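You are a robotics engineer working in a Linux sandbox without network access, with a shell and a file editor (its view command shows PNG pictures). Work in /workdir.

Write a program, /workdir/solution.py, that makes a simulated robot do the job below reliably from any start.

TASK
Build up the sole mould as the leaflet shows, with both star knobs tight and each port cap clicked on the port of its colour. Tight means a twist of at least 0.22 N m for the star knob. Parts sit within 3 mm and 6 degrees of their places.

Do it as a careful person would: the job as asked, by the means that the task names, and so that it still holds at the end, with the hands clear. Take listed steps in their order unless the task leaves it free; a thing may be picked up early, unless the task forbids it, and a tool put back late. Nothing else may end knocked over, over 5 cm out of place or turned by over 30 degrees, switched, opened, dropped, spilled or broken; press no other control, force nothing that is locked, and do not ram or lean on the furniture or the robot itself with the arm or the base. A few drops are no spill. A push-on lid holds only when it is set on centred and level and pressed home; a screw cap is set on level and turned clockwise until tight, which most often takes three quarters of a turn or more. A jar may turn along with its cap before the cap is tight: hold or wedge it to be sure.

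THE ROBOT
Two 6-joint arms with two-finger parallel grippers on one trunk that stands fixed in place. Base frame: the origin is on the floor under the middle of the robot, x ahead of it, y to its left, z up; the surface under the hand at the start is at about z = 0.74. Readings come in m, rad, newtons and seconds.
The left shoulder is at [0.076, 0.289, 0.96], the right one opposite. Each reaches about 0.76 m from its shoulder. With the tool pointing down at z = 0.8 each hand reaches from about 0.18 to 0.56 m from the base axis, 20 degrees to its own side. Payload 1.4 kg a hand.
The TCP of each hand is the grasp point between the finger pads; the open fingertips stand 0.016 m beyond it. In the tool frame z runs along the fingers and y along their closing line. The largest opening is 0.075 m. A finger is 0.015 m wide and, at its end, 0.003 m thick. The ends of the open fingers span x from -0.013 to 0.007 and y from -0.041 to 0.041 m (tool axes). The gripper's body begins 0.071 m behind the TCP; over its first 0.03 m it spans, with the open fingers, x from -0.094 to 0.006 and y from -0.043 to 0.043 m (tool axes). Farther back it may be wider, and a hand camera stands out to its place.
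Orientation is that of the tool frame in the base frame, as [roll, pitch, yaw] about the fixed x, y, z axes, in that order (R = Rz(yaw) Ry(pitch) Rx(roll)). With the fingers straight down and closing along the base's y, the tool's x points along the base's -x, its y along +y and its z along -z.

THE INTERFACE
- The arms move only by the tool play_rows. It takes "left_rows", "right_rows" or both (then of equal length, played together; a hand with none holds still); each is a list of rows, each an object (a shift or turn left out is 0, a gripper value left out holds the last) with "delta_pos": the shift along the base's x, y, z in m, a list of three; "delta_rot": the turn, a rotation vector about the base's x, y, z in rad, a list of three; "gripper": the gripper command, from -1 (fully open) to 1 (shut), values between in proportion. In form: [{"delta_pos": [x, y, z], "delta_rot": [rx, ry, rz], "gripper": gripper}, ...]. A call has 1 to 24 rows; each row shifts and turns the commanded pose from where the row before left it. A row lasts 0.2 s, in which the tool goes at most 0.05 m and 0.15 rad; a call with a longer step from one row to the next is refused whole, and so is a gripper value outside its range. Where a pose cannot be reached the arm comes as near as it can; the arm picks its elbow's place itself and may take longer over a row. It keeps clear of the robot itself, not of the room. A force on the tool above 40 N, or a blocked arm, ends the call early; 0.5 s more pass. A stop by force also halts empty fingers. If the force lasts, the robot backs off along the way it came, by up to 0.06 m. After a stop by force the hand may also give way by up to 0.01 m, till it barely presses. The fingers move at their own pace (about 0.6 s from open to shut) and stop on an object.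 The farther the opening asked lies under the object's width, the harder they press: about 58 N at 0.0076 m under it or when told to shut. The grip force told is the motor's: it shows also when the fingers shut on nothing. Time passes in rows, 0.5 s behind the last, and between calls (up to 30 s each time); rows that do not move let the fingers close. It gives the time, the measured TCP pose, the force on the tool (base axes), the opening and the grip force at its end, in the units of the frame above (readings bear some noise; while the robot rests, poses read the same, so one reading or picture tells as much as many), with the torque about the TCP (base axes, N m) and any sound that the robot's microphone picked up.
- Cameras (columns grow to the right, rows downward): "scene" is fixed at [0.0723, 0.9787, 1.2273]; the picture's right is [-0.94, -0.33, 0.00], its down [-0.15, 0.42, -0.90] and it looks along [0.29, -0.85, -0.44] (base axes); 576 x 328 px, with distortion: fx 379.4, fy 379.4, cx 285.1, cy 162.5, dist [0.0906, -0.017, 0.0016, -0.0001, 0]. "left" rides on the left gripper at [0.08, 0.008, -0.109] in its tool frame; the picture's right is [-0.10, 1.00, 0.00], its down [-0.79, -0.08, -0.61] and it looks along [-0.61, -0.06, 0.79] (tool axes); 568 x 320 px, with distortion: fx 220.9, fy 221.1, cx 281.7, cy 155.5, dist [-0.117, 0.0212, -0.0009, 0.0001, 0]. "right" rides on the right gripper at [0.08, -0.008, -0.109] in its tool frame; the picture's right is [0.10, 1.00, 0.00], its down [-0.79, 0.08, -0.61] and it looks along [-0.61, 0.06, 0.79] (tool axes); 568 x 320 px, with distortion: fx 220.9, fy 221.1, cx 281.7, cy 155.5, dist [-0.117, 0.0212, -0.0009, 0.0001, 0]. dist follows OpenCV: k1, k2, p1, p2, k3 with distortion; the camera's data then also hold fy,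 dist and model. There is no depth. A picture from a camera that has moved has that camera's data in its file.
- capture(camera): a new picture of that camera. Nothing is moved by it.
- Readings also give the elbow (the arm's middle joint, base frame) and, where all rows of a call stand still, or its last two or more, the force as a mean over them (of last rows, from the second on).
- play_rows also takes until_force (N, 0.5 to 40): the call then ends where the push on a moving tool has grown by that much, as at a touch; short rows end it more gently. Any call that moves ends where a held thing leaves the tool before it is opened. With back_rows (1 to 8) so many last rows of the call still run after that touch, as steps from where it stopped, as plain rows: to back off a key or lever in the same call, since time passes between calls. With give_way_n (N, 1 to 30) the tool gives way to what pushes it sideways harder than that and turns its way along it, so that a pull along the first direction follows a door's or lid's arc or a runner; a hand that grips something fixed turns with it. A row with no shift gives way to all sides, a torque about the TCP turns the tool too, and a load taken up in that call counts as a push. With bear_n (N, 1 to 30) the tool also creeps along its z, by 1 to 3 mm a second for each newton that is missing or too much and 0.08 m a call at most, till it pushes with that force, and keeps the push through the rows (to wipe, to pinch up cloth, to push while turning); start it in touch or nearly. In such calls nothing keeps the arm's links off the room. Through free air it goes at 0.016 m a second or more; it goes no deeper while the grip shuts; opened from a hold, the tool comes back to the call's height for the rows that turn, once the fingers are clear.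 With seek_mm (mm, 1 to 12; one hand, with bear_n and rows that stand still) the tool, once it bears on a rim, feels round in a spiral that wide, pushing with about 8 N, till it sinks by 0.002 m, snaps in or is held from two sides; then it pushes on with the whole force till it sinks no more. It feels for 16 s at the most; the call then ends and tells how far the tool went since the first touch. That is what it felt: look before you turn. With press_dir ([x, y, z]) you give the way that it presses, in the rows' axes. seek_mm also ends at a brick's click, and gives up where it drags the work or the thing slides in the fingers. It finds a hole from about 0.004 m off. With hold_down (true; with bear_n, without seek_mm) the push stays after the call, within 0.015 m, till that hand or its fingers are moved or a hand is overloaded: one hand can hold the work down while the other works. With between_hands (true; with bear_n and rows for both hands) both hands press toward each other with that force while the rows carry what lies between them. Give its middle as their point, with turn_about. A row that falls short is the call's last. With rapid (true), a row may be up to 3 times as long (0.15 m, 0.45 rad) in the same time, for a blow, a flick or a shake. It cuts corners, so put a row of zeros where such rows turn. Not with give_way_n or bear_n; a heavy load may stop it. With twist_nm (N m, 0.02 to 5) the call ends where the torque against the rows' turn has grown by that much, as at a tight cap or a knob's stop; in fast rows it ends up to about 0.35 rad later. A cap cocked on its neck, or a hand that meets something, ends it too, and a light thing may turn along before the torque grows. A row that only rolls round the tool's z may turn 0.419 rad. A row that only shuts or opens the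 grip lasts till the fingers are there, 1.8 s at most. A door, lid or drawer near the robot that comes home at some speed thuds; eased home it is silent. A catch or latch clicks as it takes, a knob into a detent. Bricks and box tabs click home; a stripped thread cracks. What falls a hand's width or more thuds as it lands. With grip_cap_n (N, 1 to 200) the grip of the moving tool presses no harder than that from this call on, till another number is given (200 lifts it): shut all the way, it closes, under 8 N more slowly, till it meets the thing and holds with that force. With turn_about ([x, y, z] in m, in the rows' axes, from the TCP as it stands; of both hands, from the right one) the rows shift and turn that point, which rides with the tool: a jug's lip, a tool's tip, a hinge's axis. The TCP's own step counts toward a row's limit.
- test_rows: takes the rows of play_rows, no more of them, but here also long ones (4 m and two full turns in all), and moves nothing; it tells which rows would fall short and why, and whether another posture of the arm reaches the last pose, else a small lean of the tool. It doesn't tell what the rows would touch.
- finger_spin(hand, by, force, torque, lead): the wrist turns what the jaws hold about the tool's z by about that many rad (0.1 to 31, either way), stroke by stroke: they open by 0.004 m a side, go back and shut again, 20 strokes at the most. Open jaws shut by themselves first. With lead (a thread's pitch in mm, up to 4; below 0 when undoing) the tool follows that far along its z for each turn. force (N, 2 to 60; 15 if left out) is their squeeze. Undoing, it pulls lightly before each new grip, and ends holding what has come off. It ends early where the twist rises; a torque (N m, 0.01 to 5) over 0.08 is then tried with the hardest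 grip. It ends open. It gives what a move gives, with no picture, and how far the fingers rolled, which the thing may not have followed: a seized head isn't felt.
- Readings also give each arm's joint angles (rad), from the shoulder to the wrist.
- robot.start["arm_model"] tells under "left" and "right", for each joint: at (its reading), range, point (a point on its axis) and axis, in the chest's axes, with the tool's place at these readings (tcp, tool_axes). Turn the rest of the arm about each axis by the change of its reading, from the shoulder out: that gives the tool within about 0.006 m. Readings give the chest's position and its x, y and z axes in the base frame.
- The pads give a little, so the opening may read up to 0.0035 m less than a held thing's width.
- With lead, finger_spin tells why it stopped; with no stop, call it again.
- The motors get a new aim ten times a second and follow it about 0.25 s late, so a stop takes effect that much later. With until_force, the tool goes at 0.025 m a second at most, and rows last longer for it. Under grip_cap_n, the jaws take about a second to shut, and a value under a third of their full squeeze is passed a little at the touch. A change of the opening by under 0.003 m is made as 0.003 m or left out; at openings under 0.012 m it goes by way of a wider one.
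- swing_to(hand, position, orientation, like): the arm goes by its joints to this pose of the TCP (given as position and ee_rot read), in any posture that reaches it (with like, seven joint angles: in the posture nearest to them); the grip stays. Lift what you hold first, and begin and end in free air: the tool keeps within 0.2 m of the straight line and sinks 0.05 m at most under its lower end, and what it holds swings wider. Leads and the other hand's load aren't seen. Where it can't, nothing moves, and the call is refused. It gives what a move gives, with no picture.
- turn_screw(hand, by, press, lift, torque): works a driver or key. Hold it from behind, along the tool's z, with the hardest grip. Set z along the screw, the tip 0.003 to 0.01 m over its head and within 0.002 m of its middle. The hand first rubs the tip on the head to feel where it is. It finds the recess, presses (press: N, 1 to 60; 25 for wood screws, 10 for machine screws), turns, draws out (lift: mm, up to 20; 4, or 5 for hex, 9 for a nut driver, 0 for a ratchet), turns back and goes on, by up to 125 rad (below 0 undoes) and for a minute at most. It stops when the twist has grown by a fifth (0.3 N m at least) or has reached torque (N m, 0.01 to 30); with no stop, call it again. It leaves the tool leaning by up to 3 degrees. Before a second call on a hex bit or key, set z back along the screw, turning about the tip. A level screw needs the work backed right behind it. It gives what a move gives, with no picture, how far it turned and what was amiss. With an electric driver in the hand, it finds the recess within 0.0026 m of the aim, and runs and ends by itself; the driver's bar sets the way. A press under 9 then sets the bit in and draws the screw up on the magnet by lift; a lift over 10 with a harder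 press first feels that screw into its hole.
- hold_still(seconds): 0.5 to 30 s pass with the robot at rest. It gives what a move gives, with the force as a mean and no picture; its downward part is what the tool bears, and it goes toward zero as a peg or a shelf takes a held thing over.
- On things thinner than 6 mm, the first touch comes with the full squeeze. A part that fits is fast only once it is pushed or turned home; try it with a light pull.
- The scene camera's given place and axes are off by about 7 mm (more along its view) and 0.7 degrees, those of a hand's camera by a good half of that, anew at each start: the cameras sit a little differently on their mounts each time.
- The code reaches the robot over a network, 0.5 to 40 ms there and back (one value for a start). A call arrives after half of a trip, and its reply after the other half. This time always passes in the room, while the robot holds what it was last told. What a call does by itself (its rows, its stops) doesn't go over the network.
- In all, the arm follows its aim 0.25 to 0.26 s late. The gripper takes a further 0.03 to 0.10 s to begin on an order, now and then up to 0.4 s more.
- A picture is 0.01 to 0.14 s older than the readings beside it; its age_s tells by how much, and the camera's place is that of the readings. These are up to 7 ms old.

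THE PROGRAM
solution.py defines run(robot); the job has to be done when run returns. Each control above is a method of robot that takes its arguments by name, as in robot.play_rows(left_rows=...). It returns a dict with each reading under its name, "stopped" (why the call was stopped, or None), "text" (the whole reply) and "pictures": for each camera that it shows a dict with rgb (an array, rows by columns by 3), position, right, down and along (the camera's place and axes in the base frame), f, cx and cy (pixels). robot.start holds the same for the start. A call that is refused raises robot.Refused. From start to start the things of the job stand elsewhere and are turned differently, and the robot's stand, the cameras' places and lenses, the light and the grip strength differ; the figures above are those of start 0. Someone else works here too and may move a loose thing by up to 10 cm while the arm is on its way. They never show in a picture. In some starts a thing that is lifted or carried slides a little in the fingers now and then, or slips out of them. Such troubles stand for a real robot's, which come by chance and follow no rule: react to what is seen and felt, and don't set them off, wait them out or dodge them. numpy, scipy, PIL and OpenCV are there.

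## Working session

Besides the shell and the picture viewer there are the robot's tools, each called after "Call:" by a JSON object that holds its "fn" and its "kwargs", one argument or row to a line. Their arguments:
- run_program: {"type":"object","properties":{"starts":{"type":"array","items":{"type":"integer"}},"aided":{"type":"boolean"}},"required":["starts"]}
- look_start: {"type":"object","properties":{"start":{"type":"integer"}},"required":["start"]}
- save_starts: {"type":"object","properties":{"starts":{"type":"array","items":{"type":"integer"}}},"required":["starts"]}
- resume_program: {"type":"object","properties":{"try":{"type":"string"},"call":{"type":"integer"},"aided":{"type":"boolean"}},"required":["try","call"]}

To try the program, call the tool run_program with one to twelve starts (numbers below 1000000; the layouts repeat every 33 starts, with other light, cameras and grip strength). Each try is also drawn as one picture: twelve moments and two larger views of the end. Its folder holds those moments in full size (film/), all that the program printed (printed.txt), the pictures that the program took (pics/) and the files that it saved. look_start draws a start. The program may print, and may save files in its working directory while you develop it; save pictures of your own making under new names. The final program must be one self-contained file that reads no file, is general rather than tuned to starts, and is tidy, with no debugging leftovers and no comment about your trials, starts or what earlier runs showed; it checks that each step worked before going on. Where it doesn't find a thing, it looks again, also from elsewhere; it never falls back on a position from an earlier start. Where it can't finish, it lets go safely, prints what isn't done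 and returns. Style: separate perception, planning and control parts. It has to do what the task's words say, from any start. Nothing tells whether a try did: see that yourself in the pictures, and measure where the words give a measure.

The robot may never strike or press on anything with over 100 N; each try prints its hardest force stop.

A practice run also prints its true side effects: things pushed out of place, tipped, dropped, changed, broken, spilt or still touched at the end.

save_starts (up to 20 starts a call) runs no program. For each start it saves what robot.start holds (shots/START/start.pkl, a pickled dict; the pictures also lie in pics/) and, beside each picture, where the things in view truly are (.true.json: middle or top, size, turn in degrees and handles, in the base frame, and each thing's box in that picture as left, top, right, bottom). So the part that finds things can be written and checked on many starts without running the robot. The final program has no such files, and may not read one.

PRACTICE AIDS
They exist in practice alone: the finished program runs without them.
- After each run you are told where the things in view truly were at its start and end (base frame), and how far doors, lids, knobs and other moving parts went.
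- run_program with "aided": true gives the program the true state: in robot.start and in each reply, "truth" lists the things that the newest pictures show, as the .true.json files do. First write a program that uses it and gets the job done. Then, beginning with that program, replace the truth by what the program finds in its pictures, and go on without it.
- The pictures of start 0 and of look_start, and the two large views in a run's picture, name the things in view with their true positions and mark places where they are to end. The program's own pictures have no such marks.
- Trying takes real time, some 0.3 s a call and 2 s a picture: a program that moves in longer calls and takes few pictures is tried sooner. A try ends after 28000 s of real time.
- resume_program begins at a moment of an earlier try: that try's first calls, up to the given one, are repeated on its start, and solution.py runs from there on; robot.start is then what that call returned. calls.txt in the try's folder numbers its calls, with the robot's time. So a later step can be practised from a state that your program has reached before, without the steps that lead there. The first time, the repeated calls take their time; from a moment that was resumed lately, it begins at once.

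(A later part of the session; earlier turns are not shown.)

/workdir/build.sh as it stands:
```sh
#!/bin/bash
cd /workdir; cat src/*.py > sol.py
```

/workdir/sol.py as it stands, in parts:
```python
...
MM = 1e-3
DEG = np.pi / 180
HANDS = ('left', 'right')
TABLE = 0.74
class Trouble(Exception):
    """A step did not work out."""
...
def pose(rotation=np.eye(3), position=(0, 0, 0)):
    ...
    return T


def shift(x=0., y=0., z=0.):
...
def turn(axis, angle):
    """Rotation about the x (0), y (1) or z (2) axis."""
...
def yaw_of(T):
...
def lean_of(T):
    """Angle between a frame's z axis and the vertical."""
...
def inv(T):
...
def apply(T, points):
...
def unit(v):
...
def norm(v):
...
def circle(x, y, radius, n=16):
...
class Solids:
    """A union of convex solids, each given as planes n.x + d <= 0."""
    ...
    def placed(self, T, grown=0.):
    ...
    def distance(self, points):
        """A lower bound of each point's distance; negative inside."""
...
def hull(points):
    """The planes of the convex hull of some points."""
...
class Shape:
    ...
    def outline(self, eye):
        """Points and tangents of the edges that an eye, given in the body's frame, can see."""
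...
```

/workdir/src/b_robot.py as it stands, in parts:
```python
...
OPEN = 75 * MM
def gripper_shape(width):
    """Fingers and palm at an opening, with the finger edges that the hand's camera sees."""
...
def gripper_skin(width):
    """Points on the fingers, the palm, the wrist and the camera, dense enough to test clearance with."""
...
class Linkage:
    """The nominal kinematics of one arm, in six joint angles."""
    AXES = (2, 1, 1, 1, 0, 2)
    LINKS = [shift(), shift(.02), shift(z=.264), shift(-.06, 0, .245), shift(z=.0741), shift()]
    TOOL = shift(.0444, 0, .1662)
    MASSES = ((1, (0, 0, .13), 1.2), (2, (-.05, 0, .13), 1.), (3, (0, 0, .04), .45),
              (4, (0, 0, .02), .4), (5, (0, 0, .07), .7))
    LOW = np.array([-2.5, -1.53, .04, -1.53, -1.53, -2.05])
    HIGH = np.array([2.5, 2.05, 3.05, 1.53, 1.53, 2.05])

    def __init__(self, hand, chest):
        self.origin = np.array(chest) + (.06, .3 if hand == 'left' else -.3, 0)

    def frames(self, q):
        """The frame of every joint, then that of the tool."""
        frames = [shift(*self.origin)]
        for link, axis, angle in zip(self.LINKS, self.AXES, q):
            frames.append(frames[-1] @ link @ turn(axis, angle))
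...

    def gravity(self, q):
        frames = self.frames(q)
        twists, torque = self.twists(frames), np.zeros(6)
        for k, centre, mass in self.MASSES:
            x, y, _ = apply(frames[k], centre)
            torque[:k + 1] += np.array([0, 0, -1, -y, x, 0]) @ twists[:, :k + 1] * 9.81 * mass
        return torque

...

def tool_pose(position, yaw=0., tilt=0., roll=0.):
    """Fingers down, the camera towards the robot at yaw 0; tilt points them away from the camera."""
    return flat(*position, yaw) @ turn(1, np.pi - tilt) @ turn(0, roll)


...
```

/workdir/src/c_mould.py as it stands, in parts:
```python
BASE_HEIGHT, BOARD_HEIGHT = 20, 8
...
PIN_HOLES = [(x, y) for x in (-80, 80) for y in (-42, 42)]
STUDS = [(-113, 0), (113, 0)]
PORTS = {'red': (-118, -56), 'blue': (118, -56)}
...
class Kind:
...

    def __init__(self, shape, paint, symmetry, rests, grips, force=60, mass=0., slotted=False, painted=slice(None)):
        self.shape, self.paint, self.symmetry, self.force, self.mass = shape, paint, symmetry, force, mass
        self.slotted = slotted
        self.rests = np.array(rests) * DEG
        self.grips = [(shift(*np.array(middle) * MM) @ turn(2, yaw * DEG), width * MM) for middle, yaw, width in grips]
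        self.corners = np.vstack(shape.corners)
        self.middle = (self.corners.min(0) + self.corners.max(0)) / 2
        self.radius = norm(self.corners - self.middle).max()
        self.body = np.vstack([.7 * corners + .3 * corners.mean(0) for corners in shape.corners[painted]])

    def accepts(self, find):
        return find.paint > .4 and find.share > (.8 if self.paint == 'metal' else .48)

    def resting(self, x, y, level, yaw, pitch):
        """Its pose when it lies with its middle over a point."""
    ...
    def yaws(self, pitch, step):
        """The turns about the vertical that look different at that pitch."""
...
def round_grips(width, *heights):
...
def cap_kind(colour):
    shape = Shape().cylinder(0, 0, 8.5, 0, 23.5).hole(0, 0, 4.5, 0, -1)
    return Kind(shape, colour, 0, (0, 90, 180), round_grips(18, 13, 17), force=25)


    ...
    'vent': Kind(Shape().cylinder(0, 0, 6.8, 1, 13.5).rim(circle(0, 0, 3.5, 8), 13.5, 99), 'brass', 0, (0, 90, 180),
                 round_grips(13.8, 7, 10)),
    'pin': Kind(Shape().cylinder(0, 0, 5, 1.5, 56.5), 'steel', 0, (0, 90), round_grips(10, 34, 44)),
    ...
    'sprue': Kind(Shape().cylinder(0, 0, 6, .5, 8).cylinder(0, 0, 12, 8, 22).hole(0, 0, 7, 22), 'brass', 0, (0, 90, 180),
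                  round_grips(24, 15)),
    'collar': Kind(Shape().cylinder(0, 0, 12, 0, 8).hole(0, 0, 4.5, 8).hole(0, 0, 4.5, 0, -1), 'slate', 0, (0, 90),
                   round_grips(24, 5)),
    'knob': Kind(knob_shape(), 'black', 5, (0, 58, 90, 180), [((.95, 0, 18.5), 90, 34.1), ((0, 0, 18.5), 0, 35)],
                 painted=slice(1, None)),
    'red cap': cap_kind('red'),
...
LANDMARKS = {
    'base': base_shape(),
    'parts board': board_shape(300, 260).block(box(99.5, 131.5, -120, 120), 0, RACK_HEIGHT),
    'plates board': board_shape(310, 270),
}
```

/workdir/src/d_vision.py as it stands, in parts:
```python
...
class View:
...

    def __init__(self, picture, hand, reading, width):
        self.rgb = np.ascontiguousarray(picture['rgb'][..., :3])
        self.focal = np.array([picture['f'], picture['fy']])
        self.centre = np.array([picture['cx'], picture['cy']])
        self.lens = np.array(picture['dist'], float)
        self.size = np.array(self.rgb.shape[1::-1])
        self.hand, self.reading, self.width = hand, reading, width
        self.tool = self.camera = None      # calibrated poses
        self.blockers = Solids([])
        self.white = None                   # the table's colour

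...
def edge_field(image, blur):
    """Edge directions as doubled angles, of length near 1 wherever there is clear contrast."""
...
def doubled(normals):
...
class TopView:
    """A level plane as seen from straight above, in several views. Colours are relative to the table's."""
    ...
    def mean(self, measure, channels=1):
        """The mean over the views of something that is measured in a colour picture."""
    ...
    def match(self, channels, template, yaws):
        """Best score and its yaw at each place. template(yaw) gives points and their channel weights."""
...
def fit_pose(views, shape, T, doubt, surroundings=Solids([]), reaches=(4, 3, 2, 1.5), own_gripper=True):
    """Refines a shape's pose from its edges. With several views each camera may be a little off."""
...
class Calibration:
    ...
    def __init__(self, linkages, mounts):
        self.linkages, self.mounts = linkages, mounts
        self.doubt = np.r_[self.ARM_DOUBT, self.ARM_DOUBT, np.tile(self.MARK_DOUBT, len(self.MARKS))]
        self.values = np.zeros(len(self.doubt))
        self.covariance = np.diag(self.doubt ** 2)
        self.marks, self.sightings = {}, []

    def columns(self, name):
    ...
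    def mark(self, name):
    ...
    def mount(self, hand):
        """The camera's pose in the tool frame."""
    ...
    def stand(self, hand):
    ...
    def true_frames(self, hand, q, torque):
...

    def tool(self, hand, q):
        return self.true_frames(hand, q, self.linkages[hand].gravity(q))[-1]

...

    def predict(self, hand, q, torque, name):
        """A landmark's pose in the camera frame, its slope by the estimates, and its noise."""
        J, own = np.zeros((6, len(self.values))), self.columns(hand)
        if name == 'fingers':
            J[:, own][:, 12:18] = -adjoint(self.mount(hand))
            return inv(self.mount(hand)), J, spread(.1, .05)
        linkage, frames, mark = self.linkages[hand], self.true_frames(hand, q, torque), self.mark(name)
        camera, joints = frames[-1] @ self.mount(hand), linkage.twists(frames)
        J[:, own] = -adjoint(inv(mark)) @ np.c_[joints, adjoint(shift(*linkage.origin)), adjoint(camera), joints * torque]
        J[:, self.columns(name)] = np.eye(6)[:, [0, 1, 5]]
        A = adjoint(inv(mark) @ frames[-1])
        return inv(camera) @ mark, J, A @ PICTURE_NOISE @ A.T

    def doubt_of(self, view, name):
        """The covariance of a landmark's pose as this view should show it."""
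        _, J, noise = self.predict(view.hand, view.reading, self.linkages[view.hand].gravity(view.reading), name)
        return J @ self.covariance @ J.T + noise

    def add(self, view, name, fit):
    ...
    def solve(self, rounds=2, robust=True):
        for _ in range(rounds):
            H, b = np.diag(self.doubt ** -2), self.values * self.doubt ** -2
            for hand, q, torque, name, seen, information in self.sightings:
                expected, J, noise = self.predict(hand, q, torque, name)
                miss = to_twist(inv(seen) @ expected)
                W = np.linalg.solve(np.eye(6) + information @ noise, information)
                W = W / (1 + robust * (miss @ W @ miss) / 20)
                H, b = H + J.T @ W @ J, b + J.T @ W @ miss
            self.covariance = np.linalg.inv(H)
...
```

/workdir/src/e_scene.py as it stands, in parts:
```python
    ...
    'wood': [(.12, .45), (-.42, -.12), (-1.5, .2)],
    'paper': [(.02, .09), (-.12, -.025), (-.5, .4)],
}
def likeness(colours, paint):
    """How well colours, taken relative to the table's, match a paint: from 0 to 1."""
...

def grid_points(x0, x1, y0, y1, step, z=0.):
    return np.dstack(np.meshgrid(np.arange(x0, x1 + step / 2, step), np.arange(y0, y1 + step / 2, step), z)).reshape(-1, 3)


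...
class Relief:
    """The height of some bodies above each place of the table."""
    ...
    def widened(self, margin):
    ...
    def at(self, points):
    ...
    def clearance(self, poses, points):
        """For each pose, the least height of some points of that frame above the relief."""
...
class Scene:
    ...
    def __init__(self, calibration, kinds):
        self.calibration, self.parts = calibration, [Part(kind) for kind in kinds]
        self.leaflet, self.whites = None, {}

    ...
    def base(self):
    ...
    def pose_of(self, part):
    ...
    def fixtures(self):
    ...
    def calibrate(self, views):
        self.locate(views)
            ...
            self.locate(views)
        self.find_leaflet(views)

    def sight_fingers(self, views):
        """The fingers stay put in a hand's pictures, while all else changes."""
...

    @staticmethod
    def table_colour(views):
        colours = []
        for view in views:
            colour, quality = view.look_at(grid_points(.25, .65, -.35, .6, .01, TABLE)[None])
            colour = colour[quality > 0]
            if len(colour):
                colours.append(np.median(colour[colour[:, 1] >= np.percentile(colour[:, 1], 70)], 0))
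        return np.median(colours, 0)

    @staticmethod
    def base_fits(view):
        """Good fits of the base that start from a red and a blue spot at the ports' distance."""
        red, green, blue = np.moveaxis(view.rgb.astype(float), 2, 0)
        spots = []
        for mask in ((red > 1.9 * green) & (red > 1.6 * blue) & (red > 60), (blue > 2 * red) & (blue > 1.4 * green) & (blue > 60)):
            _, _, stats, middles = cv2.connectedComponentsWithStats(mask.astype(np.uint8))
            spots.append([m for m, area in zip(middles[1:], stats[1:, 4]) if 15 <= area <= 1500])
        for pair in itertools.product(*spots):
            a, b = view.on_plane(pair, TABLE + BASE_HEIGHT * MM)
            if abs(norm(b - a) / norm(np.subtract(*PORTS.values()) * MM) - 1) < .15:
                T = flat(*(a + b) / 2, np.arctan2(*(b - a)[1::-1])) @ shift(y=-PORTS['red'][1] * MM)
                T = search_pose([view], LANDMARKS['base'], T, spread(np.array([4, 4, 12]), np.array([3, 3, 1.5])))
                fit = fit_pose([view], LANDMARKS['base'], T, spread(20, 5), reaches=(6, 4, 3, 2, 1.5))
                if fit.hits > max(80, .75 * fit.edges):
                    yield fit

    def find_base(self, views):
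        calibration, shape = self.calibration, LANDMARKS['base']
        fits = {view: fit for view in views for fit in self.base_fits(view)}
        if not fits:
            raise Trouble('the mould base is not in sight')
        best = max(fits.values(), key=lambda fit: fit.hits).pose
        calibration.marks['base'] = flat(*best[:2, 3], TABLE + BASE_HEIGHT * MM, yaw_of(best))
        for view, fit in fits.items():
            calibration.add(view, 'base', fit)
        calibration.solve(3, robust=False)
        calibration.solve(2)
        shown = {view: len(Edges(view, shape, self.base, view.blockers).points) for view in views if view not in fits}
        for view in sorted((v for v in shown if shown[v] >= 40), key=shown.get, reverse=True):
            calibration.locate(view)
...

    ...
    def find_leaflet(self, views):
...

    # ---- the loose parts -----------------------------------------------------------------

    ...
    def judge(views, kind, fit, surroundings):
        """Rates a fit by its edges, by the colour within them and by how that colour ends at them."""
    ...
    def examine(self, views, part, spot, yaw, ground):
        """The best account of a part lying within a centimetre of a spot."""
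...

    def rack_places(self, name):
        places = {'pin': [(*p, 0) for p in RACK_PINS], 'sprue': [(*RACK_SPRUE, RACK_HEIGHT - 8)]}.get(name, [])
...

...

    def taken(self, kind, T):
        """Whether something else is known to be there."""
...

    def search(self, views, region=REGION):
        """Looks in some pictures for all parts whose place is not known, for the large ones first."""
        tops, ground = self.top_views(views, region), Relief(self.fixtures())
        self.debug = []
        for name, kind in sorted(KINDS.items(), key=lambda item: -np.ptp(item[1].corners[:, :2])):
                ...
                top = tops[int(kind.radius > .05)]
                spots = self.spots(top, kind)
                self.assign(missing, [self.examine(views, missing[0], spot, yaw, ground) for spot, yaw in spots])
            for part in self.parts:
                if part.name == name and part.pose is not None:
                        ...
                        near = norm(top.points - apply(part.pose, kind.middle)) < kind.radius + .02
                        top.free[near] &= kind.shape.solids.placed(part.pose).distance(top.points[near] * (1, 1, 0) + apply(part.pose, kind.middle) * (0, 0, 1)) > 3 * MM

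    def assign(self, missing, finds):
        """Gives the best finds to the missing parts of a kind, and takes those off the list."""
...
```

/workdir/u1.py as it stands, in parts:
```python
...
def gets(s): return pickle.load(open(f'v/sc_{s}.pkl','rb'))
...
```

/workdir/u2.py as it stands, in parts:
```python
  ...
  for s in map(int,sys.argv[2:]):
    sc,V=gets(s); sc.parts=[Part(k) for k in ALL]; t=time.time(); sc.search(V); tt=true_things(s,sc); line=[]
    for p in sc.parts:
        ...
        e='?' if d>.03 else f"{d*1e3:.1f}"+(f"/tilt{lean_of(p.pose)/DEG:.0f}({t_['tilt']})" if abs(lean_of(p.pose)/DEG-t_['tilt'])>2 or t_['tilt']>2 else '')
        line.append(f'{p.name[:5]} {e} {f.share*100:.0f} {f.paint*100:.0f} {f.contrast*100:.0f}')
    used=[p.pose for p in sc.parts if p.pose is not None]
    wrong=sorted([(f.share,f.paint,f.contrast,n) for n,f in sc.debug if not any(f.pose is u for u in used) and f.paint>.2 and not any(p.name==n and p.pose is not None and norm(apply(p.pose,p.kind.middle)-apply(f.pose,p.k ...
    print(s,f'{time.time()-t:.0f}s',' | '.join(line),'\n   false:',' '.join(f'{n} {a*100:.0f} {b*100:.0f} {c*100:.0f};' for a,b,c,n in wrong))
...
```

View /workdir/v/a.png

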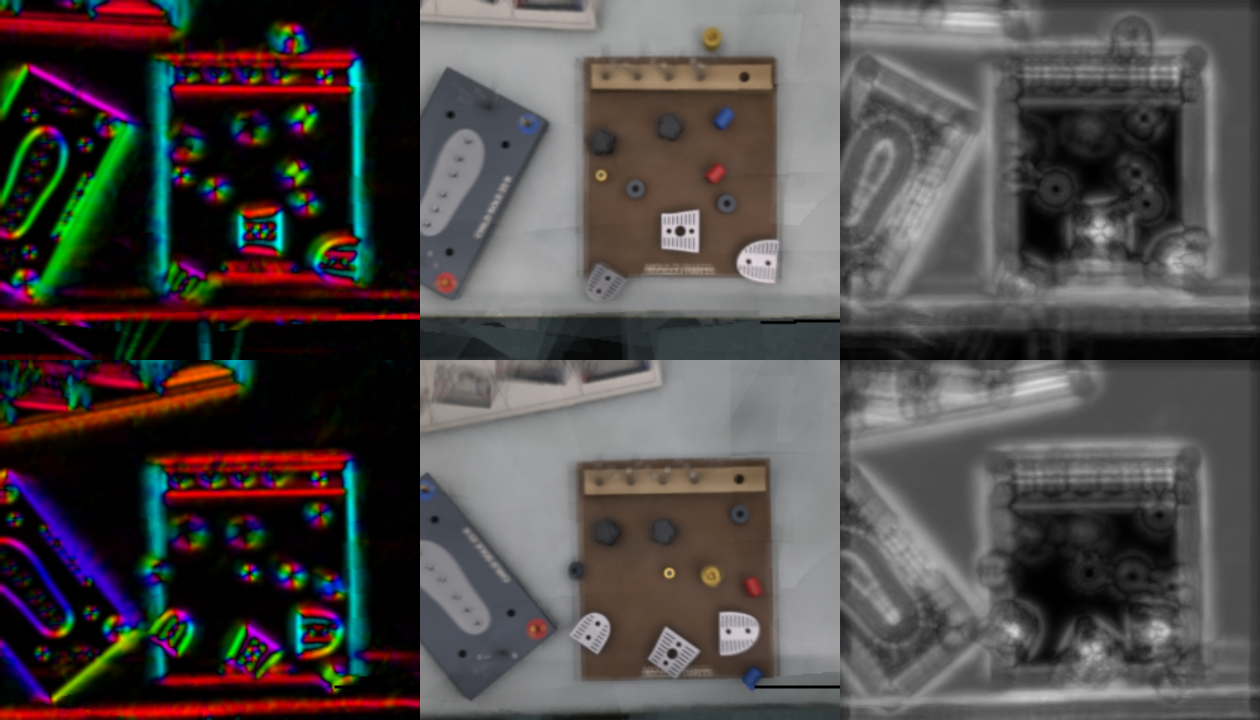

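```bash
cd /workdir; export OMP_NUM_THREADS=1 OPENBLAS_NUM_THREADS=1; python - <<'E'
s=open('src/e_scene.py').read()
a=s.index("    @staticmethod\n    def spots("); b=s.index("    def rack_places")
s=s[:a]+'''    @staticmethod
    def spots(top, kind):
        """Places, with yaws where they tell, at which a top view looks like a part of this kind."""
        like = top.mean(lambda colours: likeness(colours, kind.paint))[..., 0]
        if kind.slotted or kind.paint not in ('metal', 'steel'):
            marks, size = (top.mean(slots)[..., 0] * like, 5) if kind.slotted else (like, 2)
            marks = marks * top.free
            response = cv2.GaussianBlur(marks, (0, 0), size) - cv2.GaussianBlur(marks, (0, 0), 4 * size)
            peaks = top.peaks(response * top.free, 0 * response, 4 if kind.slotted else 6, .02)
            yield from ((T[:3, 3], None) for score, T in peaks if score > max(.07, .25 * peaks[0][0]))
        if kind.paint in ('metal', 'steel', 'slate'):
            pitch = np.pi / 2 * (kind.paint == 'steel')

            def template(yaw):
                T = kind.resting(0, 0, 0, yaw, pitch)
                points, tangents = kind.shape.outline(apply(inv(T), (0, 0, 1)))
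                edges = np.c_[-doubled((tangents @ T[:3, :3].T)[:, :2]), np.zeros(len(points))] / len(points)
                return apply(T, np.vstack([points, kind.body])), np.vstack([edges, [(0, 0, .2 / len(kind.body))] * len(kind.body)])

            channels = np.dstack([top.field * top.free[..., None], like])
            score, yaw = top.match(channels, template, kind.yaws(pitch, 2 * top.step / kind.radius))
            yield from ((T[:3, 3], yaw_of(T) if kind.symmetry else None)
                        for score, T in top.peaks(score * top.free, yaw, 3, .02) if score > .35)

    def top_views(self, views, region, ground):
        """A fine top view for the small parts and a coarse one for the large, without what is known there."""
        tops = [TopView(views, region, TABLE + z * MM, step * MM) for z, step in ((17, 2), (29, 3.5))]
        for top in tops:
            top.free = top.seen & self.on_table(top.points, 0) & (ground.at(top.points) < TABLE + .5)
            for port in PORTS.values():
                top.free &= norm((apply(inv(self.base), top.points) - np.r_[port, 0] * MM)[..., :2]) > .016
            steps = cv2.morphologyEx(ground.at(top.points), cv2.MORPH_GRADIENT, np.ones((7, 7))) > MM
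            top.field = top.mean(lambda colours: edge_field(170 * colours, 1.2), 2)
            top.field *= (np.where(steps, .4, 1) * self.on_table(top.points, .012))[..., None]
        return tops

    def on_table(self, points, margin):
        inside = (points[..., :2] @ self.table[:, :2].T + self.table[:, 2]).max(-1) < -margin
        if self.leaflet is not None:
            x, y, _ = np.moveaxis(apply(inv(self.leaflet), points), -1, 0)
            inside &= (x < -margin) | (abs(y) > .225 + margin)
        return inside

    def find_table(self, views):
        top = TopView(views, self.REGION, TABLE, 5 * MM)
        bare = top.mean(lambda colours: likeness(colours, 'table'))[..., 0] > .5
        bare = cv2.morphologyEx(np.uint8(bare), cv2.MORPH_OPEN, np.ones((5, 5))) > 0
        marks = [apply(T, shape.corners[0]) for shape, T in self.fixtures()]
        self.table = hull(np.vstack([top.points[bare]] + marks)[:, :2])

'''+s[b:]
s=s.replace("""        self.find_leaflet(views)
""","""        self.find_leaflet(views)
        self.find_table(views)
""")
s=s.replace("self.leaflet, self.whites = None, {}","self.leaflet, self.table, self.whites = None, None, {}")
s=s.replace("""    'paper':""","""    'table': [(-.04, .04), (-.04, .04), (-.3, .3)],
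    'paper':""")
s=s.replace('''def grid_points(''','''def slots(colours):
    """How much a top view shows thin dark lines on a lighter ground: from 0 to 1."""
    grey = colours[..., 1]
    ground = cv2.morphologyEx(grey, cv2.MORPH_CLOSE, np.ones((3, 3)))
    return np.clip(6 * (1 - grey / (ground + .02)) - .4, 0, 1)


def grid_points(''')
s=s.replace("""        tops, ground = self.top_views(views, region), Relief(self.fixtures())
""","""        ground = Relief(self.fixtures())
        tops = self.top_views(views, region, ground)
""")
s=s.replace(" & (ground.at(top.points) < TABLE + .5)","")
s=s.replace("(0, 0, 1)) > 3 * MM","(0, 0, 1)) > 2 * MM")
s=s.replace("""                spots = self.spots(top, kind)
                self.assign(missing, [self.examine(views, missing[0], spot, yaw, ground) for spot, yaw in spots])
""","""                finds = []
                for spot, yaw in self.spots(top, kind):
                    good = [f for f in finds if f and kind.accepts(f, .1) and not self.taken(kind, f.pose)]
                    if yaw is not None and len(good) >= len(missing):
                        break
                    if not any(norm((apply(f.pose, kind.middle) - spot)[:2]) < .012 for f in good):
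                        finds.append(self.examine(views, missing[0], spot, yaw, ground))
                self.assign(missing, finds)
""")
open('src/e_scene.py','w').write(s)
s=open('src/c_mould.py').read()
s=s.replace("""def accepts(self, find):
        return find.paint > .4 and find.share > (.8 if self.paint == 'metal' else .48)""","""def accepts(self, find, margin=0.):
        return find.paint > .4 and find.share > (.78 if self.paint == 'metal' else .48) + margin""")
open('src/c_mould.py','w').write(s)
s=open('u2.py').read()
s=s.replace("sc,V=gets(s); sc.parts","sc,V=gets(s); sc.find_table(V); sc.parts")
s=s.replace("line.append(f'{p.name[:5]} {e}","if (e=='?' and 'cap' not in p.name and p.name not in('knob','collar')) or d>.005 and e!='?' or 'tilt' in e or not p.kind.accepts(f,.06): line.append(f'{p.name[:5]} {e}")
s=s.replace("reverse=True)[:5]","reverse=True)[:3]")
open('u2.py','w').write(s)
E
./build.sh; (python u2.py - 2 6 23 29 0 5) & (python u2.py - 17 26 31 32 15 18); wait
```

```text
17 23s sprue 7.3/tilt90(90) 59 95 75 | knob MISSING 
   false: collar 69 47 50; collar 69 38 39; collar 67 85 64;
26 22s sprue 5.5/tilt0(180) 68 96 67 | knob 1.4/tilt90(90) 62 85 53 
   false: outer ring 77 79 72; collar 64 46 47; collar 60 83 74;
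31 27s heel MISSING | pin 1.2 53 98 3 | red c ? 52 99 81 
   false: outer ring 74 80 66; heel 73 98 47; collar 65 78 60;
32 23s outer 2.4/tilt3(4) 90 99 33 
   false: collar 81 41 44; outer ring 75 86 58; collar 63 91 78;
15 26s toe 0.8 83 99 67 | sprue 0.5/tilt90(90) 56 92 60 
   false: collar 55 23 48; collar 50 95 69; sprue 47 88 35;
18 26s red c ? 52 99 87 
   false: collar 72 52 50; collar 59 50 64; vent 59 27 42;
2 23s heel 2.7/tilt14(15) 79 96 48 
   false: collar 70 66 57; collar 64 90 71; collar 59 91 90;
6 28s sprue 0.7/tilt90(90) 58 99 45 
   false: outer ring 75 84 68; collar 66 50 53; collar 62 83 77;
23 26s heel 1.3/tilt14(14) 79 97 43 | vent 1.5/tilt180(180) 75 98 98 
   false: collar 87 40 52; collar 73 32 38; collar 63 98 81;
29 24s colla 1.6/tilt41(40) 91 91 78 
   false: outer ring 73 86 77; collar 70 74 48; collar 59 91 62;
0 24s heel 1.2 79 81 47 | pin 1.5 51 95 2 | colla ? 49 61 35 | knob MISSING 
   false: vent 96 38 78; vent 50 25 31; heel 47 43 31;
5 28s inner 4.0 83 85 63 | plate MISSING | colla 2.6/tilt22(24) 86 80 68 
   false: collar 66 37 23; collar 65 68 46; outer ring 62 81 52;
```

```bash
cd /workdir; python - <<'E'
s=open('src/b_robot.py').read()
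s=s.replace('''    def gravity(self, q):
        frames = self.frames(q)
        twists, torque = self.twists(frames), np.zeros(6)
        for k, centre, mass in self.MASSES:''','''    def gravity(self, q, load):
        """The joint torques that the arm's weight and a load at the TCP cause."""
        frames = self.frames(q)
        twists, torque = self.twists(frames), np.zeros(6)
        for k, centre, mass in self.MASSES + ((6, (0, 0, 0), load),):''')
s=s.replace('''

def tool_pose(''','''
    def strain(self, q):
        """A cost for postures near a joint's limit or near full stretch; infinite beyond."""
        room = np.minimum(q - self.LOW, self.HIGH - q)
        cost = (np.maximum(1 - room / self.EASE, 0) ** 2).sum(-1)
        return np.where((room > 0).all(-1), cost, np.inf)


def tool_pose(''')
s=s.replace('''    LOW = np.array([-2.5, -1.53, .04, -1.53, -1.53, -2.05])
    HIGH = np.array([2.5, 2.05, 3.05, 1.53, 1.53, 2.05])
''','''    LOW = np.array([-1.9, -1.1, .5, -1.5, -1.3, -2.02])
    HIGH = np.array([1.9, 2., 2.85, 1.5, 1.3, 2.02])
    EASE = np.array([.3, .3, .45, .1, .3, .15])
''')
open('src/b_robot.py','w').write(s)

s=open('src/d_vision.py').read()
s=s.replace("def __init__(self, picture, hand, reading, width):","def __init__(self, picture, hand, reading, width, load=0.):")
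s=s.replace("self.hand, self.reading, self.width = hand, reading, width","self.hand, self.reading, self.width, self.load = hand, reading, width, load")
s=s.replace("""        self.covariance = np.diag(self.doubt ** 2)
""","""        self.covariance = np.diag(self.doubt ** 2)
        self.prior = self.values, np.diag(self.doubt ** -2)
""")
a=s.index("    def tool(self, hand, q):"); b=s.index("    def predict(")
s=s[:a]+'''    def tool(self, hand, q, load=0.):
        return self.true_frames(hand, q, self.linkages[hand].gravity(q, load))[-1]

    def angles(self, hand, T, load=None):
        """The joint readings at which the tool truly has pose T. With no load given, the sag is left out."""
        linkage, x = self.linkages[hand], self.values[self.columns(hand)]
        q = linkage.angles(inv(self.stand(hand)) @ T) - x[:6]
        return q if load is None else q - x[18:] * linkage.gravity(q, load)

    def locate(self, view):
        view.tool = self.tool(view.hand, view.reading, view.load)
        view.camera = view.tool @ self.mount(view.hand)
        view.blockers = gripper_shape(view.width).solids.placed(view.tool, 1.5 * MM)

'''+s[b:]
s=s.replace(".gravity(view.reading)",".gravity(view.reading, view.load)")
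s=s.replace("""            H, b = np.diag(self.doubt ** -2), self.values * self.doubt ** -2
""","""            H = self.prior[1]
            b = H @ (self.values - self.prior[0])
""")
s+='''
    def carry_on(self, drift):
        """Folds all sightings into the prior, and lets the estimates drift by that share of their first doubt."""
        self.covariance = self.covariance + np.diag((drift * self.doubt) ** 2)
        self.prior, self.sightings = (self.values, np.linalg.inv(self.covariance)), []
'''
open('src/d_vision.py','w').write(s)

s=open('src/e_scene.py').read()
s=s.replace("""        self.find_leaflet(views)
""","""        self.calibration.carry_on(0)
        self.find_leaflet(views)
""",1)
s=s.replace("""    # ---- the loose parts ---""","""    def follow(self, view, held=Solids([])):
        \"\"\"Keeps the calibration up to date with a new picture. Gives the base's pose as that picture shows it.\"\"\"
        self.locate([view])
        calibration, seen = self.calibration, None
        calibration.carry_on(.004)
        hiding = sum((p.kind.shape.solids.placed(self.pose_of(p), 1.5 * MM) for p in self.parts
                      if not p.hand and self.pose_of(p) is not None), held)
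        for name, shape in LANDMARKS.items():
            T, doubt = calibration.mark(name), calibration.doubt_of(view, name)
            fit = fit_pose([view], shape, T, 4 * doubt, hiding, (5, 3, 2, 1.5))
            if fit.hits > max(20, .45 * fit.edges):
                calibration.add(view, name, fit)
                seen = inv(view.camera) @ fit.pose if name == 'base' else seen
            self.debug_follow = getattr(self, 'debug_follow', []) + [(name, fit.hits, fit.edges)]
        calibration.solve()
        self.locate([view])
        return None if seen is None else view.camera @ seen

    # ---- the loose parts ---""")
s=s.replace("""    def taken(self""","""    def in_hand(self, view, kind, held, doubt):
        \"\"\"Fits a part between the fingers; held is its expected pose in the tool frame.\"\"\"
        fit = fit_pose([view], kind.shape, view.tool @ held, doubt)
        find = self.judge([view], kind, fit, Solids([]))
        return find._replace(pose=inv(view.tool) @ fit.pose)

    def taken(self""")
open('src/e_scene.py','w').write(s)

s=open('src/c_mould.py').read()
s=s.replace("slotted=False, painted=slice(None)):","leeway=0, slotted=False, painted=slice(None)):").replace("self.slotted = slotted","self.leeway, self.slotted = leeway * DEG, slotted")
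s=s.replace("round_grips(18, 13, 17), force=25)","round_grips(17, 13, 17), force=25, leeway=18)").replace("round_grips(13.8, 7, 10))","round_grips(13.8, 7, 10), leeway=22)")
s=s.replace("round_grips(24, 15)),","round_grips(24, 15), leeway=8),").replace("round_grips(24, 5)),","round_grips(24, 5), leeway=30),").replace("painted=slice(1, None)),","leeway=12, painted=slice(1, None)),")
s+='''
# The leaflet's steps: the kind of part, its seat on the base, and how far above the seat it first touches.
Step = namedtuple('Step', 'kind seat entry')
STEPS = [Step(kind, shift(*np.array(seat) * MM), entry * MM) for kind, seat, entry in [
    ('heel', (-52.5, 0, 0), 9), ('waist', (-3, 0, 0), 12), ('toe', (49.5, 0, 0), 12), ('vent', (-3, 0, 0), 12),
    *[('pin', (*hole, -16), 16) for hole in PIN_HOLES],
    ('outer ring', (0, -42, 0), 42), ('inner ring', (0, 42, 0), 42), ('plate', (0, 0, 24), 26), ('sprue', (50, 0, 24), 8),
    *[('collar', (*stud, 32), 18) for stud in STUDS], *[('knob', (*stud, 40), 10) for stud in STUDS],
    ('red cap', (*PORTS['red'], 0), 14), ('blue cap', (*PORTS['blue'], 0), 14)]]
'''
open('src/c_mould.py','w').write(s)
E
cat > src/f_planning.py <<'E'


# ======================================================================================
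# Planning
# ======================================================================================

HOVER = 40 * MM
Grasp = namedtuple('Grasp', 'tool contact width cost')      # tool and contact are poses in the part's frame


def opening_for(width):
    return min(OPEN, width + 18 * MM)


def grasps_for(kind):
    """The ways to hold a part: each grip, from each direction round the closing line, more or less deep."""
    reach = 180 if len(kind.rests) > 1 else 45
    grasps = []
    for (grip, width), side in itertools.product(kind.grips, (0, np.pi) if kind.symmetry else (0,)):
        skins = np.vstack([gripper_skin(opening_for(width)), gripper_skin(width + 8 * MM)])
        for angle, depth in itertools.product(np.arange(-reach, reach + 1, 7.5), (3, 8, 11, 13)):
            contact = grip @ turn(2, side) @ tool_pose((0, 0, 0), 0, angle * DEG)
            tool = contact @ shift(z=-depth * MM)
            if angle > -180 and kind.shape.solids.distance(apply(tool, skins)).min() > 1.5 * MM:
                grasps.append(Grasp(tool, contact, width, (depth / 16) ** 2))
    return grasps


def spins_of(kind):
    """Turns about its z axis that leave a part as it was."""
    count = kind.symmetry or 24
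    return np.array([turn(2, 2 * np.pi * k / count) for k in range(count)])


def levelled(kind, T):
    """The same pose of a round part, with its y axis level."""
    return T if kind.symmetry or lean_of(T) < 3 * DEG else T @ turn(2, np.arctan2(T[2, 1], T[2, 0]))


class Planner:
    """Rates tool poses and finds ways for the arms, against the scene as it stands."""

    def __init__(self, scene, but=None):
        self.scene, self.calibration = scene, scene.calibration
        self.relief = scene.relief(but)
        self.near, self.wide = self.relief.widened(2 * MM), self.relief.widened(12 * MM)

    def costs(self, hand, tools, skin, steep=58 * DEG, hover=HOVER):
        """What it costs to come down to each of a stack of tool poses; infinite where that cannot be."""
        linkage, flat_tools = self.calibration.linkages[hand], tools.reshape(-1, 4, 4)
        tilt = np.arccos(np.clip(-flat_tools[:, 2, 2], -1, 1))
        cost = np.where(tilt < steep, (tilt / (35 * DEG)) ** 2, np.inf)
        for lift in (0, hover):
            ok = np.isfinite(cost)
            cost[ok] += linkage.strain(self.calibration.angles(hand, shift(z=lift) @ flat_tools[ok])) / 2
        for relief, points, least, ease in ((self.near, skin[skin[:, 2] > -12 * MM], 1.2 * MM, 1.5 * MM),
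                                            (self.near, skin[skin[:, 2] <= -12 * MM], 3 * MM, 5 * MM)):
            ok = np.isfinite(cost)
            room = relief.clearance(flat_tools[ok], points) - least
            cost[ok] += np.where(room > 0, np.maximum(1 - room / ease, 0) ** 2, np.inf)
        return cost.reshape(tools.shape[:-2])

    def raised(self, hand, q, lift):
        """A posture with the tool that much higher, drawn in and tilted where the arm needs it."""
        linkage = self.calibration.linkages[hand]
        T, inward = linkage.frames(q)[-1], -np.array([np.cos(q[0]), np.sin(q[0]), 0])
        for pull in np.arange(0, .15, .005):
            higher = linkage.angles(shift(*inward * pull) @ shift(z=lift) @ T)
            if higher[2] > min(q[2], linkage.LOW[2]) - 1e-6:
                return np.clip(higher, np.minimum(linkage.LOW, q), np.maximum(linkage.HIGH, q))
        return q

    def clear(self, hand, postures, points):
        tools = np.array([self.calibration.true_frames(hand, q, 0)[-1] for q in postures])
        return self.wide.clearance(tools, points).min() > 14 * MM

    def way(self, hand, start, goal, points):
        """Postures that lead from one posture to another, over everything; points ride on the tool."""
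        lifts = [next((h for h in np.arange(0, .16, .01) if self.clear(hand, [self.raised(hand, q, h)], points)), .1)
                 for q in (start, goal)]
        for more, detour in itertools.product(np.arange(0, .15, .02), (False, True)):
            up, down = ([self.raised(hand, q, h) for h in np.linspace(0, lift + more, 1 + int(np.ceil((lift + more) / .03)))]
                        for q, lift in zip((start, goal), lifts))
            middle = [np.r_[q[0], .25, 1.5, 1.2, q[4:]] for q in (up[-1], down[-1])] * detour
            across = [up[-1], *middle, down[-1]]
            if self.clear(hand, np.vstack([np.linspace(a, b, 3 + int(norm(b - a) / .06)) for a, b in zip(across, across[1:])]), points):
                return up + middle + down[::-1]
        raise Trouble(f'no clear way for the {hand} arm')

    def viewpoints(self, point, distance, hands=HANDS):
        """Tool poses from which a hand's camera sees a point at about that distance, with their costs."""
        found = []
        for hand in hands:
            camera = self.calibration.mount(hand)
            aims = [shift(*-apply(camera, unit(np.array([x, -.22, 1])) * distance)) for x in (-.4, 0, .4)]
            tools = np.array([tool_pose(point, yaw * DEG, tilt * DEG) @ aim for aim in aims
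                              for yaw in range(0, 360, 15) for tilt in range(-30, 31, 10)])
            cost = self.costs(hand, tools, gripper_skin(OPEN), hover=0)
            cost[self.wide.clearance(tools, gripper_skin(OPEN)) < 15 * MM] = np.inf
            found += [(c, hand, T, unit((T @ camera)[:3, 3] - point)) for c, T in zip(cost, tools) if np.isfinite(c)]
        return found


class Route:
    """How a part gets to its seat: at once, or by way of free spots where it is set down and taken anew."""
    REGRASP = 3.

    def __init__(self, planner, part, seat):
        self.planner, self.part, self.kind, self.seat = planner, part, part.kind, seat
        self.grasps = grasps_for(self.kind)
        self.stations = self.onward = None

    def rate(self, hand, poses, grasps):
        """Costs by pose of the part and by grasp; poses is a stack for all grasps, or one for each."""
        tools = poses.reshape(len(poses), -1, 4, 4) @ np.array([g.tool for g in grasps])
        cost, widths = np.empty(tools.shape[:2]), np.array([g.width for g in grasps])
        for width in set(widths):
            cost[:, widths == width] = self.planner.costs(hand, tools[:, widths == width], gripper_skin(opening_for(width)))
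        return cost

    def free_spots(self):
        """Level places with room round them, spread over what the arms can reach."""
        planner, room = self.planner, self.kind.radius + 16 * MM
        points = grid_points(.24, .56, -.3, .6, .01)
        rim = np.vstack([np.c_[circle(0, 0, r, 24), np.zeros(24)] for r in np.linspace(0, room, 2 + int(room / .005))])
        heights = planner.near.at(points[:, None] + rim)
        points[:, 2] = heights[:, 0]
        foot = norm(rim) < self.kind.radius + 5 * MM
        free = (heights.max(1) < points[:, 2] + MM) & (planner.relief.at(points[:, None] + rim[foot]).min(1) > points[:, 2] - MM)
        free &= planner.scene.on_table(points, room + .01) & (points[:, 2] < TABLE + (BOARD_HEIGHT + 1) * MM)
        points, spots = points[free], []
        crowding = (planner.relief.at(points[:, None] + 2.2 * rim) - points[:, 2:]).clip(0, .03).mean(1)
        for index in np.argsort(norm(points[:, :2] - (.35, 0)) + 30 * crowding):
            if len(spots) < 10 and all(norm(points[index] - spot) > .06 for spot in spots):
                spots.append(points[index])
        return spots

    def leaning(self, T, grasp):
        """The pose in which a part is let go so that it comes to rest at T; it may lean to spare the hand a steep tilt."""
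        contact = T @ grasp.contact
        tilt = np.arctan2(-contact[2, 0], -contact[2, 2])
        lean = np.sign(tilt) * np.clip(abs(tilt) - 30 * DEG, 0, self.kind.leeway)
        if not lean:
            return T
        leant = contact @ turn(1, lean) @ inv(grasp.contact)
        return shift(z=apply(T, self.kind.corners)[:, 2].min() - apply(leant, self.kind.corners)[:, 2].min()) @ leant

    def put_costs(self, hand, grasps):
        """For each station and grasp, the cost and the pose of setting the part down there."""
        costs, poses = [], []
        for variants in self.stations:
            origin = shift(*variants[0][:3, 3])
            key = variants[0][:3, :3].round(4).tobytes(), id(grasps)
            if key not in self.leans:
                self.leans[key] = np.array([[inv(origin) @ self.leaning(T, g) if (T @ g.tool)[2, 2] < -.25 else inv(origin) @ T
                                             for g in grasps] for T in variants])
            options = origin @ self.leans[key]
            cost = self.rate(hand, options, grasps) + 3 * np.arccos(np.clip((options[..., 2, :3] * variants[:, None, 2, :3]).sum(-1), -1, 1))
            costs.append(cost.min(0))
            poses.append(options[cost.argmin(0), np.arange(len(grasps))])
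        return np.array(costs), np.array(poses)

    def plan_stations(self):
        """Finds what it costs to go on from each free spot, with up to two more stops."""
        kind, spins, self.stations, self.leans = self.kind, spins_of(self.kind), [], {}
        upside_down = self.part.pose is not None and self.part.pose[2, 2] < -.5
        for spot, pitch in itertools.product(self.free_spots(), (0, np.pi / 2) if upside_down else (0,)):
            for yaw in kind.yaws(pitch, 18 * DEG if kind.symmetry == 5 and not pitch else 30 * DEG if pitch else 20 * DEG):
                T = kind.resting(*spot, yaw, pitch)
                self.stations.append(T @ (spins[::12] if pitch and not kind.symmetry else spins))
        if not self.stations:
            raise Trouble('no free spot on the table')
        own = np.array([g.cost for g in self.grasps])
        take = {h: np.array([self.rate(h, T, self.grasps).min(0) for T in self.stations]) + own for h in HANDS}
        put = {h: self.put_costs(h, self.grasps)[0] for h in HANDS}
        for _ in range(3):
            self.onward = self.REGRASP + np.min([(take[h] + self.holding[h]).min(1) for h in HANDS], 0)
            self.holding = {h: np.minimum(self.holding[h], (put[h] + self.onward[:, None]).min(0)) for h in HANDS}

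    def seat_costs(self, hand, grasps):
        """Costs by spin and grasp. A push along the fingers is the surest."""
        slant = np.array([np.arccos(np.clip(-g.tool[2, 2], -1, 1)) for g in grasps])
        return self.rate(hand, self.seat @ spins_of(self.kind), grasps) + (slant / (30 * DEG)) ** 2

    def pick(self):
        """The hand, the part's pose and the grasp to begin with."""
        poses = levelled(self.kind, self.part.pose) @ spins_of(self.kind)
        first = {h: self.rate(h, poses, self.grasps) + [g.cost for g in self.grasps] for h in HANDS}
        self.holding = {h: self.seat_costs(h, self.grasps).min(0) for h in HANDS}
        if min((first[h] + self.holding[h]).min() for h in HANDS) > self.REGRASP + 1:
            self.plan_stations()
        hand = min(HANDS, key=lambda h: (first[h] + self.holding[h]).min())
        total = first[hand] + self.holding[hand]
        if not np.isfinite(total.min()):
            raise Trouble(f'no way to take the {self.part.name} to its seat')
        spin, index = np.unravel_index(total.argmin(), total.shape)
        self.total = total.min()
        return hand, poses[spin], self.grasps[index]

    def put(self, hand, grasp, may_seat=True):
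        """Where a held part goes next: whether that is its seat, and its pose there."""
        seat = self.seat_costs(hand, [grasp])[:, 0] + (0 if may_seat else np.inf)
        if self.stations is None and not np.isfinite(seat.min()):
            self.plan_stations()
        if self.stations is not None:
            self.leans = {}
            cost, poses = self.put_costs(hand, [grasp])
            total = cost[:, 0] + np.minimum(self.onward, 50)
            if total.min() < seat.min():
                return False, poses[total.argmin(), 0]
        if not np.isfinite(seat.min()):
            raise Trouble(f'no place to put the {self.part.name}')
        return True, self.seat @ spins_of(self.kind)[seat.argmin()]
E
./build.sh
cat > u4.py <<'E'
from u2 import *
def az(T): return f"t{np.arctan2(-T[2,0],-T[2,2])/DEG:.0f} y{np.arctan2(-T[0,1],T[1,1])/DEG:.0f}"
for s in map(int,sys.argv[1:]):
    sc,V=gets(s); print('start',s,sc.base[:2,3]*1e3,round(yaw_of(sc.base)/DEG))
    for st in STEPS:
        c=[p for p in sc.parts if p.name==st.kind and p.seat is None and p.pose is not None]
        if not c: print('  ',st.kind,'missing'); continue
        p=c[0]; line=''; t=time.time()
        try:
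            for leg in range(4):
                r=Route(Planner(sc,p),p,sc.base@st.seat); h,T,g=r.pick(); seat,P=r.put(h,g)
                line+=f" | {h[0]} {r.total:.1f} d{np.sqrt(g.cost)*16:.0f} {az(T@g.tool)} -> {'SEAT' if seat else (P[:2,3]*1e3).round()} {az(P@g.tool)}"
                if seat: break
                pit=min((0,90,180),key=lambda a:abs(a*DEG-lean_of(P))); m=apply(P,p.kind.middle)
                p.pose=p.kind.resting(m[0],m[1],apply(P,p.kind.corners)[:,2].min(),np.arctan2(-P[1,2],-P[0,2]) if pit==90 else yaw_of(P),pit*DEG)
        except Trouble as e: line+=' TROUBLE '+str(e)
        p.seat=st.seat; print('  ',st.kind,f'{time.time()-t:.1f}s',line)
E
export OMP_NUM_THREADS=1 OPENBLAS_NUM_THREADS=1; (python u1.py 2 >/dev/null; python u2.py - 2 >/dev/null; python u4.py 2) & (python u1.py 26 >/dev/null; python u2.py - 26 >/dev/null; python u4.py 26 > v/o.txt); wait; cat v/o.txt
```

```text
start 2 [373.7 159. ] -28
   heel 0.0s  | l 2.3 d13 t-10 y-31 -> SEAT t-22 y-28
   waist 0.0s  | l 1.4 d13 t15 y-90 -> SEAT t15 y-28
   toe 1.6s  | r 4.4 d13 t0 y85 -> [301. -60.] t0 y-0 | l 0.6 d11 t0 y-0 -> SEAT t0 y-28
   vent 0.8s  TROUBLE no way to take the vent to its seat
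   pin 0.1s  | r 0.0 d3 t0 y-90 -> SEAT t0 y-43
   pin 0.1s  | r 2.6 d3 t30 y105 -> SEAT t30 y62
   pin 0.1s  | r 0.3 d3 t-8 y-75 -> SEAT t-7 y152
   pin 0.1s  | l 2.5 d3 t30 y-45 -> SEAT t30 y-28
   outer ring 0.1s  | l 0.5 d11 t0 y-80 -> SEAT t0 y-28
   inner ring 0.1s  | l 0.5 d11 t-0 y-80 -> SEAT t0 y-28
   plate 0.1s  | l 0.0 d3 t-0 y-80 -> SEAT t0 y-28
   sprue 0.1s  | r 1.9 d13 t-15 y-105 -> SEAT t-15 y-73
   collar 0.5s  | r 4.7 d13 t-0 y6 -> [340. -40.] t0 y-0 | l 0.7 d13 t0 y-0 -> SEAT t0 y-28
   collar 0.1s  | l 1.2 d13 t-0 y-158 -> SEAT t0 y47
   knob 0.4s  | r 1.5 d3 t22 y-72 -> SEAT t23 y62
   knob 0.4s  | l 0.1 d3 t-0 y60 -> SEAT t0 y-118
   red cap 1.1s  | r 7.7 d11 t-30 y134 -> [346. -40.] t42 y-0 | l 0.9 d13 t0 y-0 -> SEAT t0 y-28
   blue cap 1.0s  | r 6.5 d13 t52 y-37 -> SEAT t-38 y-73
start 26 [432. 221.] -164
   heel 2.7s  | l 4.3 d13 t-0 y-28 -> [349. -10.] t0 y40 | l 0.6 d11 t0 y-140 -> SEAT t0 y16
   waist 2.5s  | r 4.3 d13 t0 y91 -> [350. -10.] t0 y-60 | l 0.6 d11 t0 y-60 -> SEAT t0 y16
   toe 3.0s  | r 4.3 d13 t0 y-90 -> [351. -10.] t0 y40 | l 0.6 d11 t0 y-140 -> SEAT t0 y16
   vent 0.8s  TROUBLE no way to take the vent to its seat
   pin 0.9s  | r 3.7 d3 t-15 y-90 -> [350.   0.] t-15 y105 | l 0.0 d3 t0 y-150 -> SEAT t0 y-104
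   pin 0.1s  | l 2.6 d3 t31 y-30 -> SEAT t30 y-104
   pin 0.1s  | l 3.9 d13 t30 y-30 -> SEAT t30 y-104
   pin 0.1s  | r 1.0 d3 t-15 y135 -> SEAT t-15 y-59
   outer ring 0.2s  TROUBLE no free spot on the table
   inner ring 0.1s  | l 0.5 d11 t0 y89 -> SEAT t0 y16
   plate 0.1s  | l 1.1 d3 t15 y89 -> SEAT t15 y16
   sprue 0.6s  | r 4.9 d13 t30 y13 -> SEAT t30 y61
   collar 0.5s  | r 5.0 d13 t0 y129 -> [350.   0.] t0 y-0 | l 0.8 d13 t0 y-0 -> SEAT t0 y-104
   collar 0.5s  | r 4.9 d13 t-0 y5 -> [350.   0.] t0 y-0 | l 0.7 d13 t0 y-0 -> SEAT t0 y16
   knob 2.6s  TROUBLE no way to take the knob to its seat
   knob 0.4s  | r 1.8 d3 t22 y-0 -> SEAT t23 y70
   red cap 1.0s  | r 6.8 d13 t30 y-32 -> [346.   4.] t-42 y135 | l 0.0 d3 t0 y-150 -> SEAT t0 y76
   blue cap 1.0s  | r 7.2 d13 t-30 y143 -> [346.   0.] t42 y-0 | l 0.4 d8 t7 y-0 -> SEAT t7 y1Traceback (most recent call last):
  File "/workdir/u1.py", line 14, in <module>
    print(s,len(V),chis(cal),'leaflet',None if sc.leaflet is None else (sc.leaflet[:2,3]*1e3,round(yaw_of(sc.leaflet)/DEG)),round(time.time()-t))
                   ~~~~^^^^^
  File "/workdir/u1.py", line 9, in chis
    return len(out),np.percentile(out,[50,80,95])
                    ~~~~~~~~~~~~~^^^^^^^^^^^^^^^^
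    return _quantile_unchecked(
        a, q, axis, out, overwrite_input, method, keepdims, weights)
    return _ureduce(a,
                    func=_quantile_ureduce_func,
    ...<5 lines>...
                    overwrite_input=overwrite_input,
                    method=method)
    r = func(a, **kwargs)
    result = _quantile(arr,
                       quantiles=q,
    ...<2 lines>...
                       out=out,
                       weights=wgt)
    slices_having_nans = np.isnan(arr[-1, ...])
                                  ~~~^^^^^^^^^
IndexError: index -1 is out of bounds for axis 0 with size 0
Traceback (most recent call last):
  File "/workdir/u1.py", line 14, in <module>
    print(s,len(V),chis(cal),'leaflet',None if sc.leaflet is None else (sc.leaflet[:2,3]*1e3,round(yaw_of(sc.leaflet)/DEG)),round(time.time()-t))
                   ~~~~^^^^^
  File "/workdir/u1.py", line 9, in chis
    return len(out),np.percentile(out,[50,80,95])
                    ~~~~~~~~~~~~~^^^^^^^^^^^^^^^^
IndexError: index -1 is out of bounds for axis 0 with size 0
```

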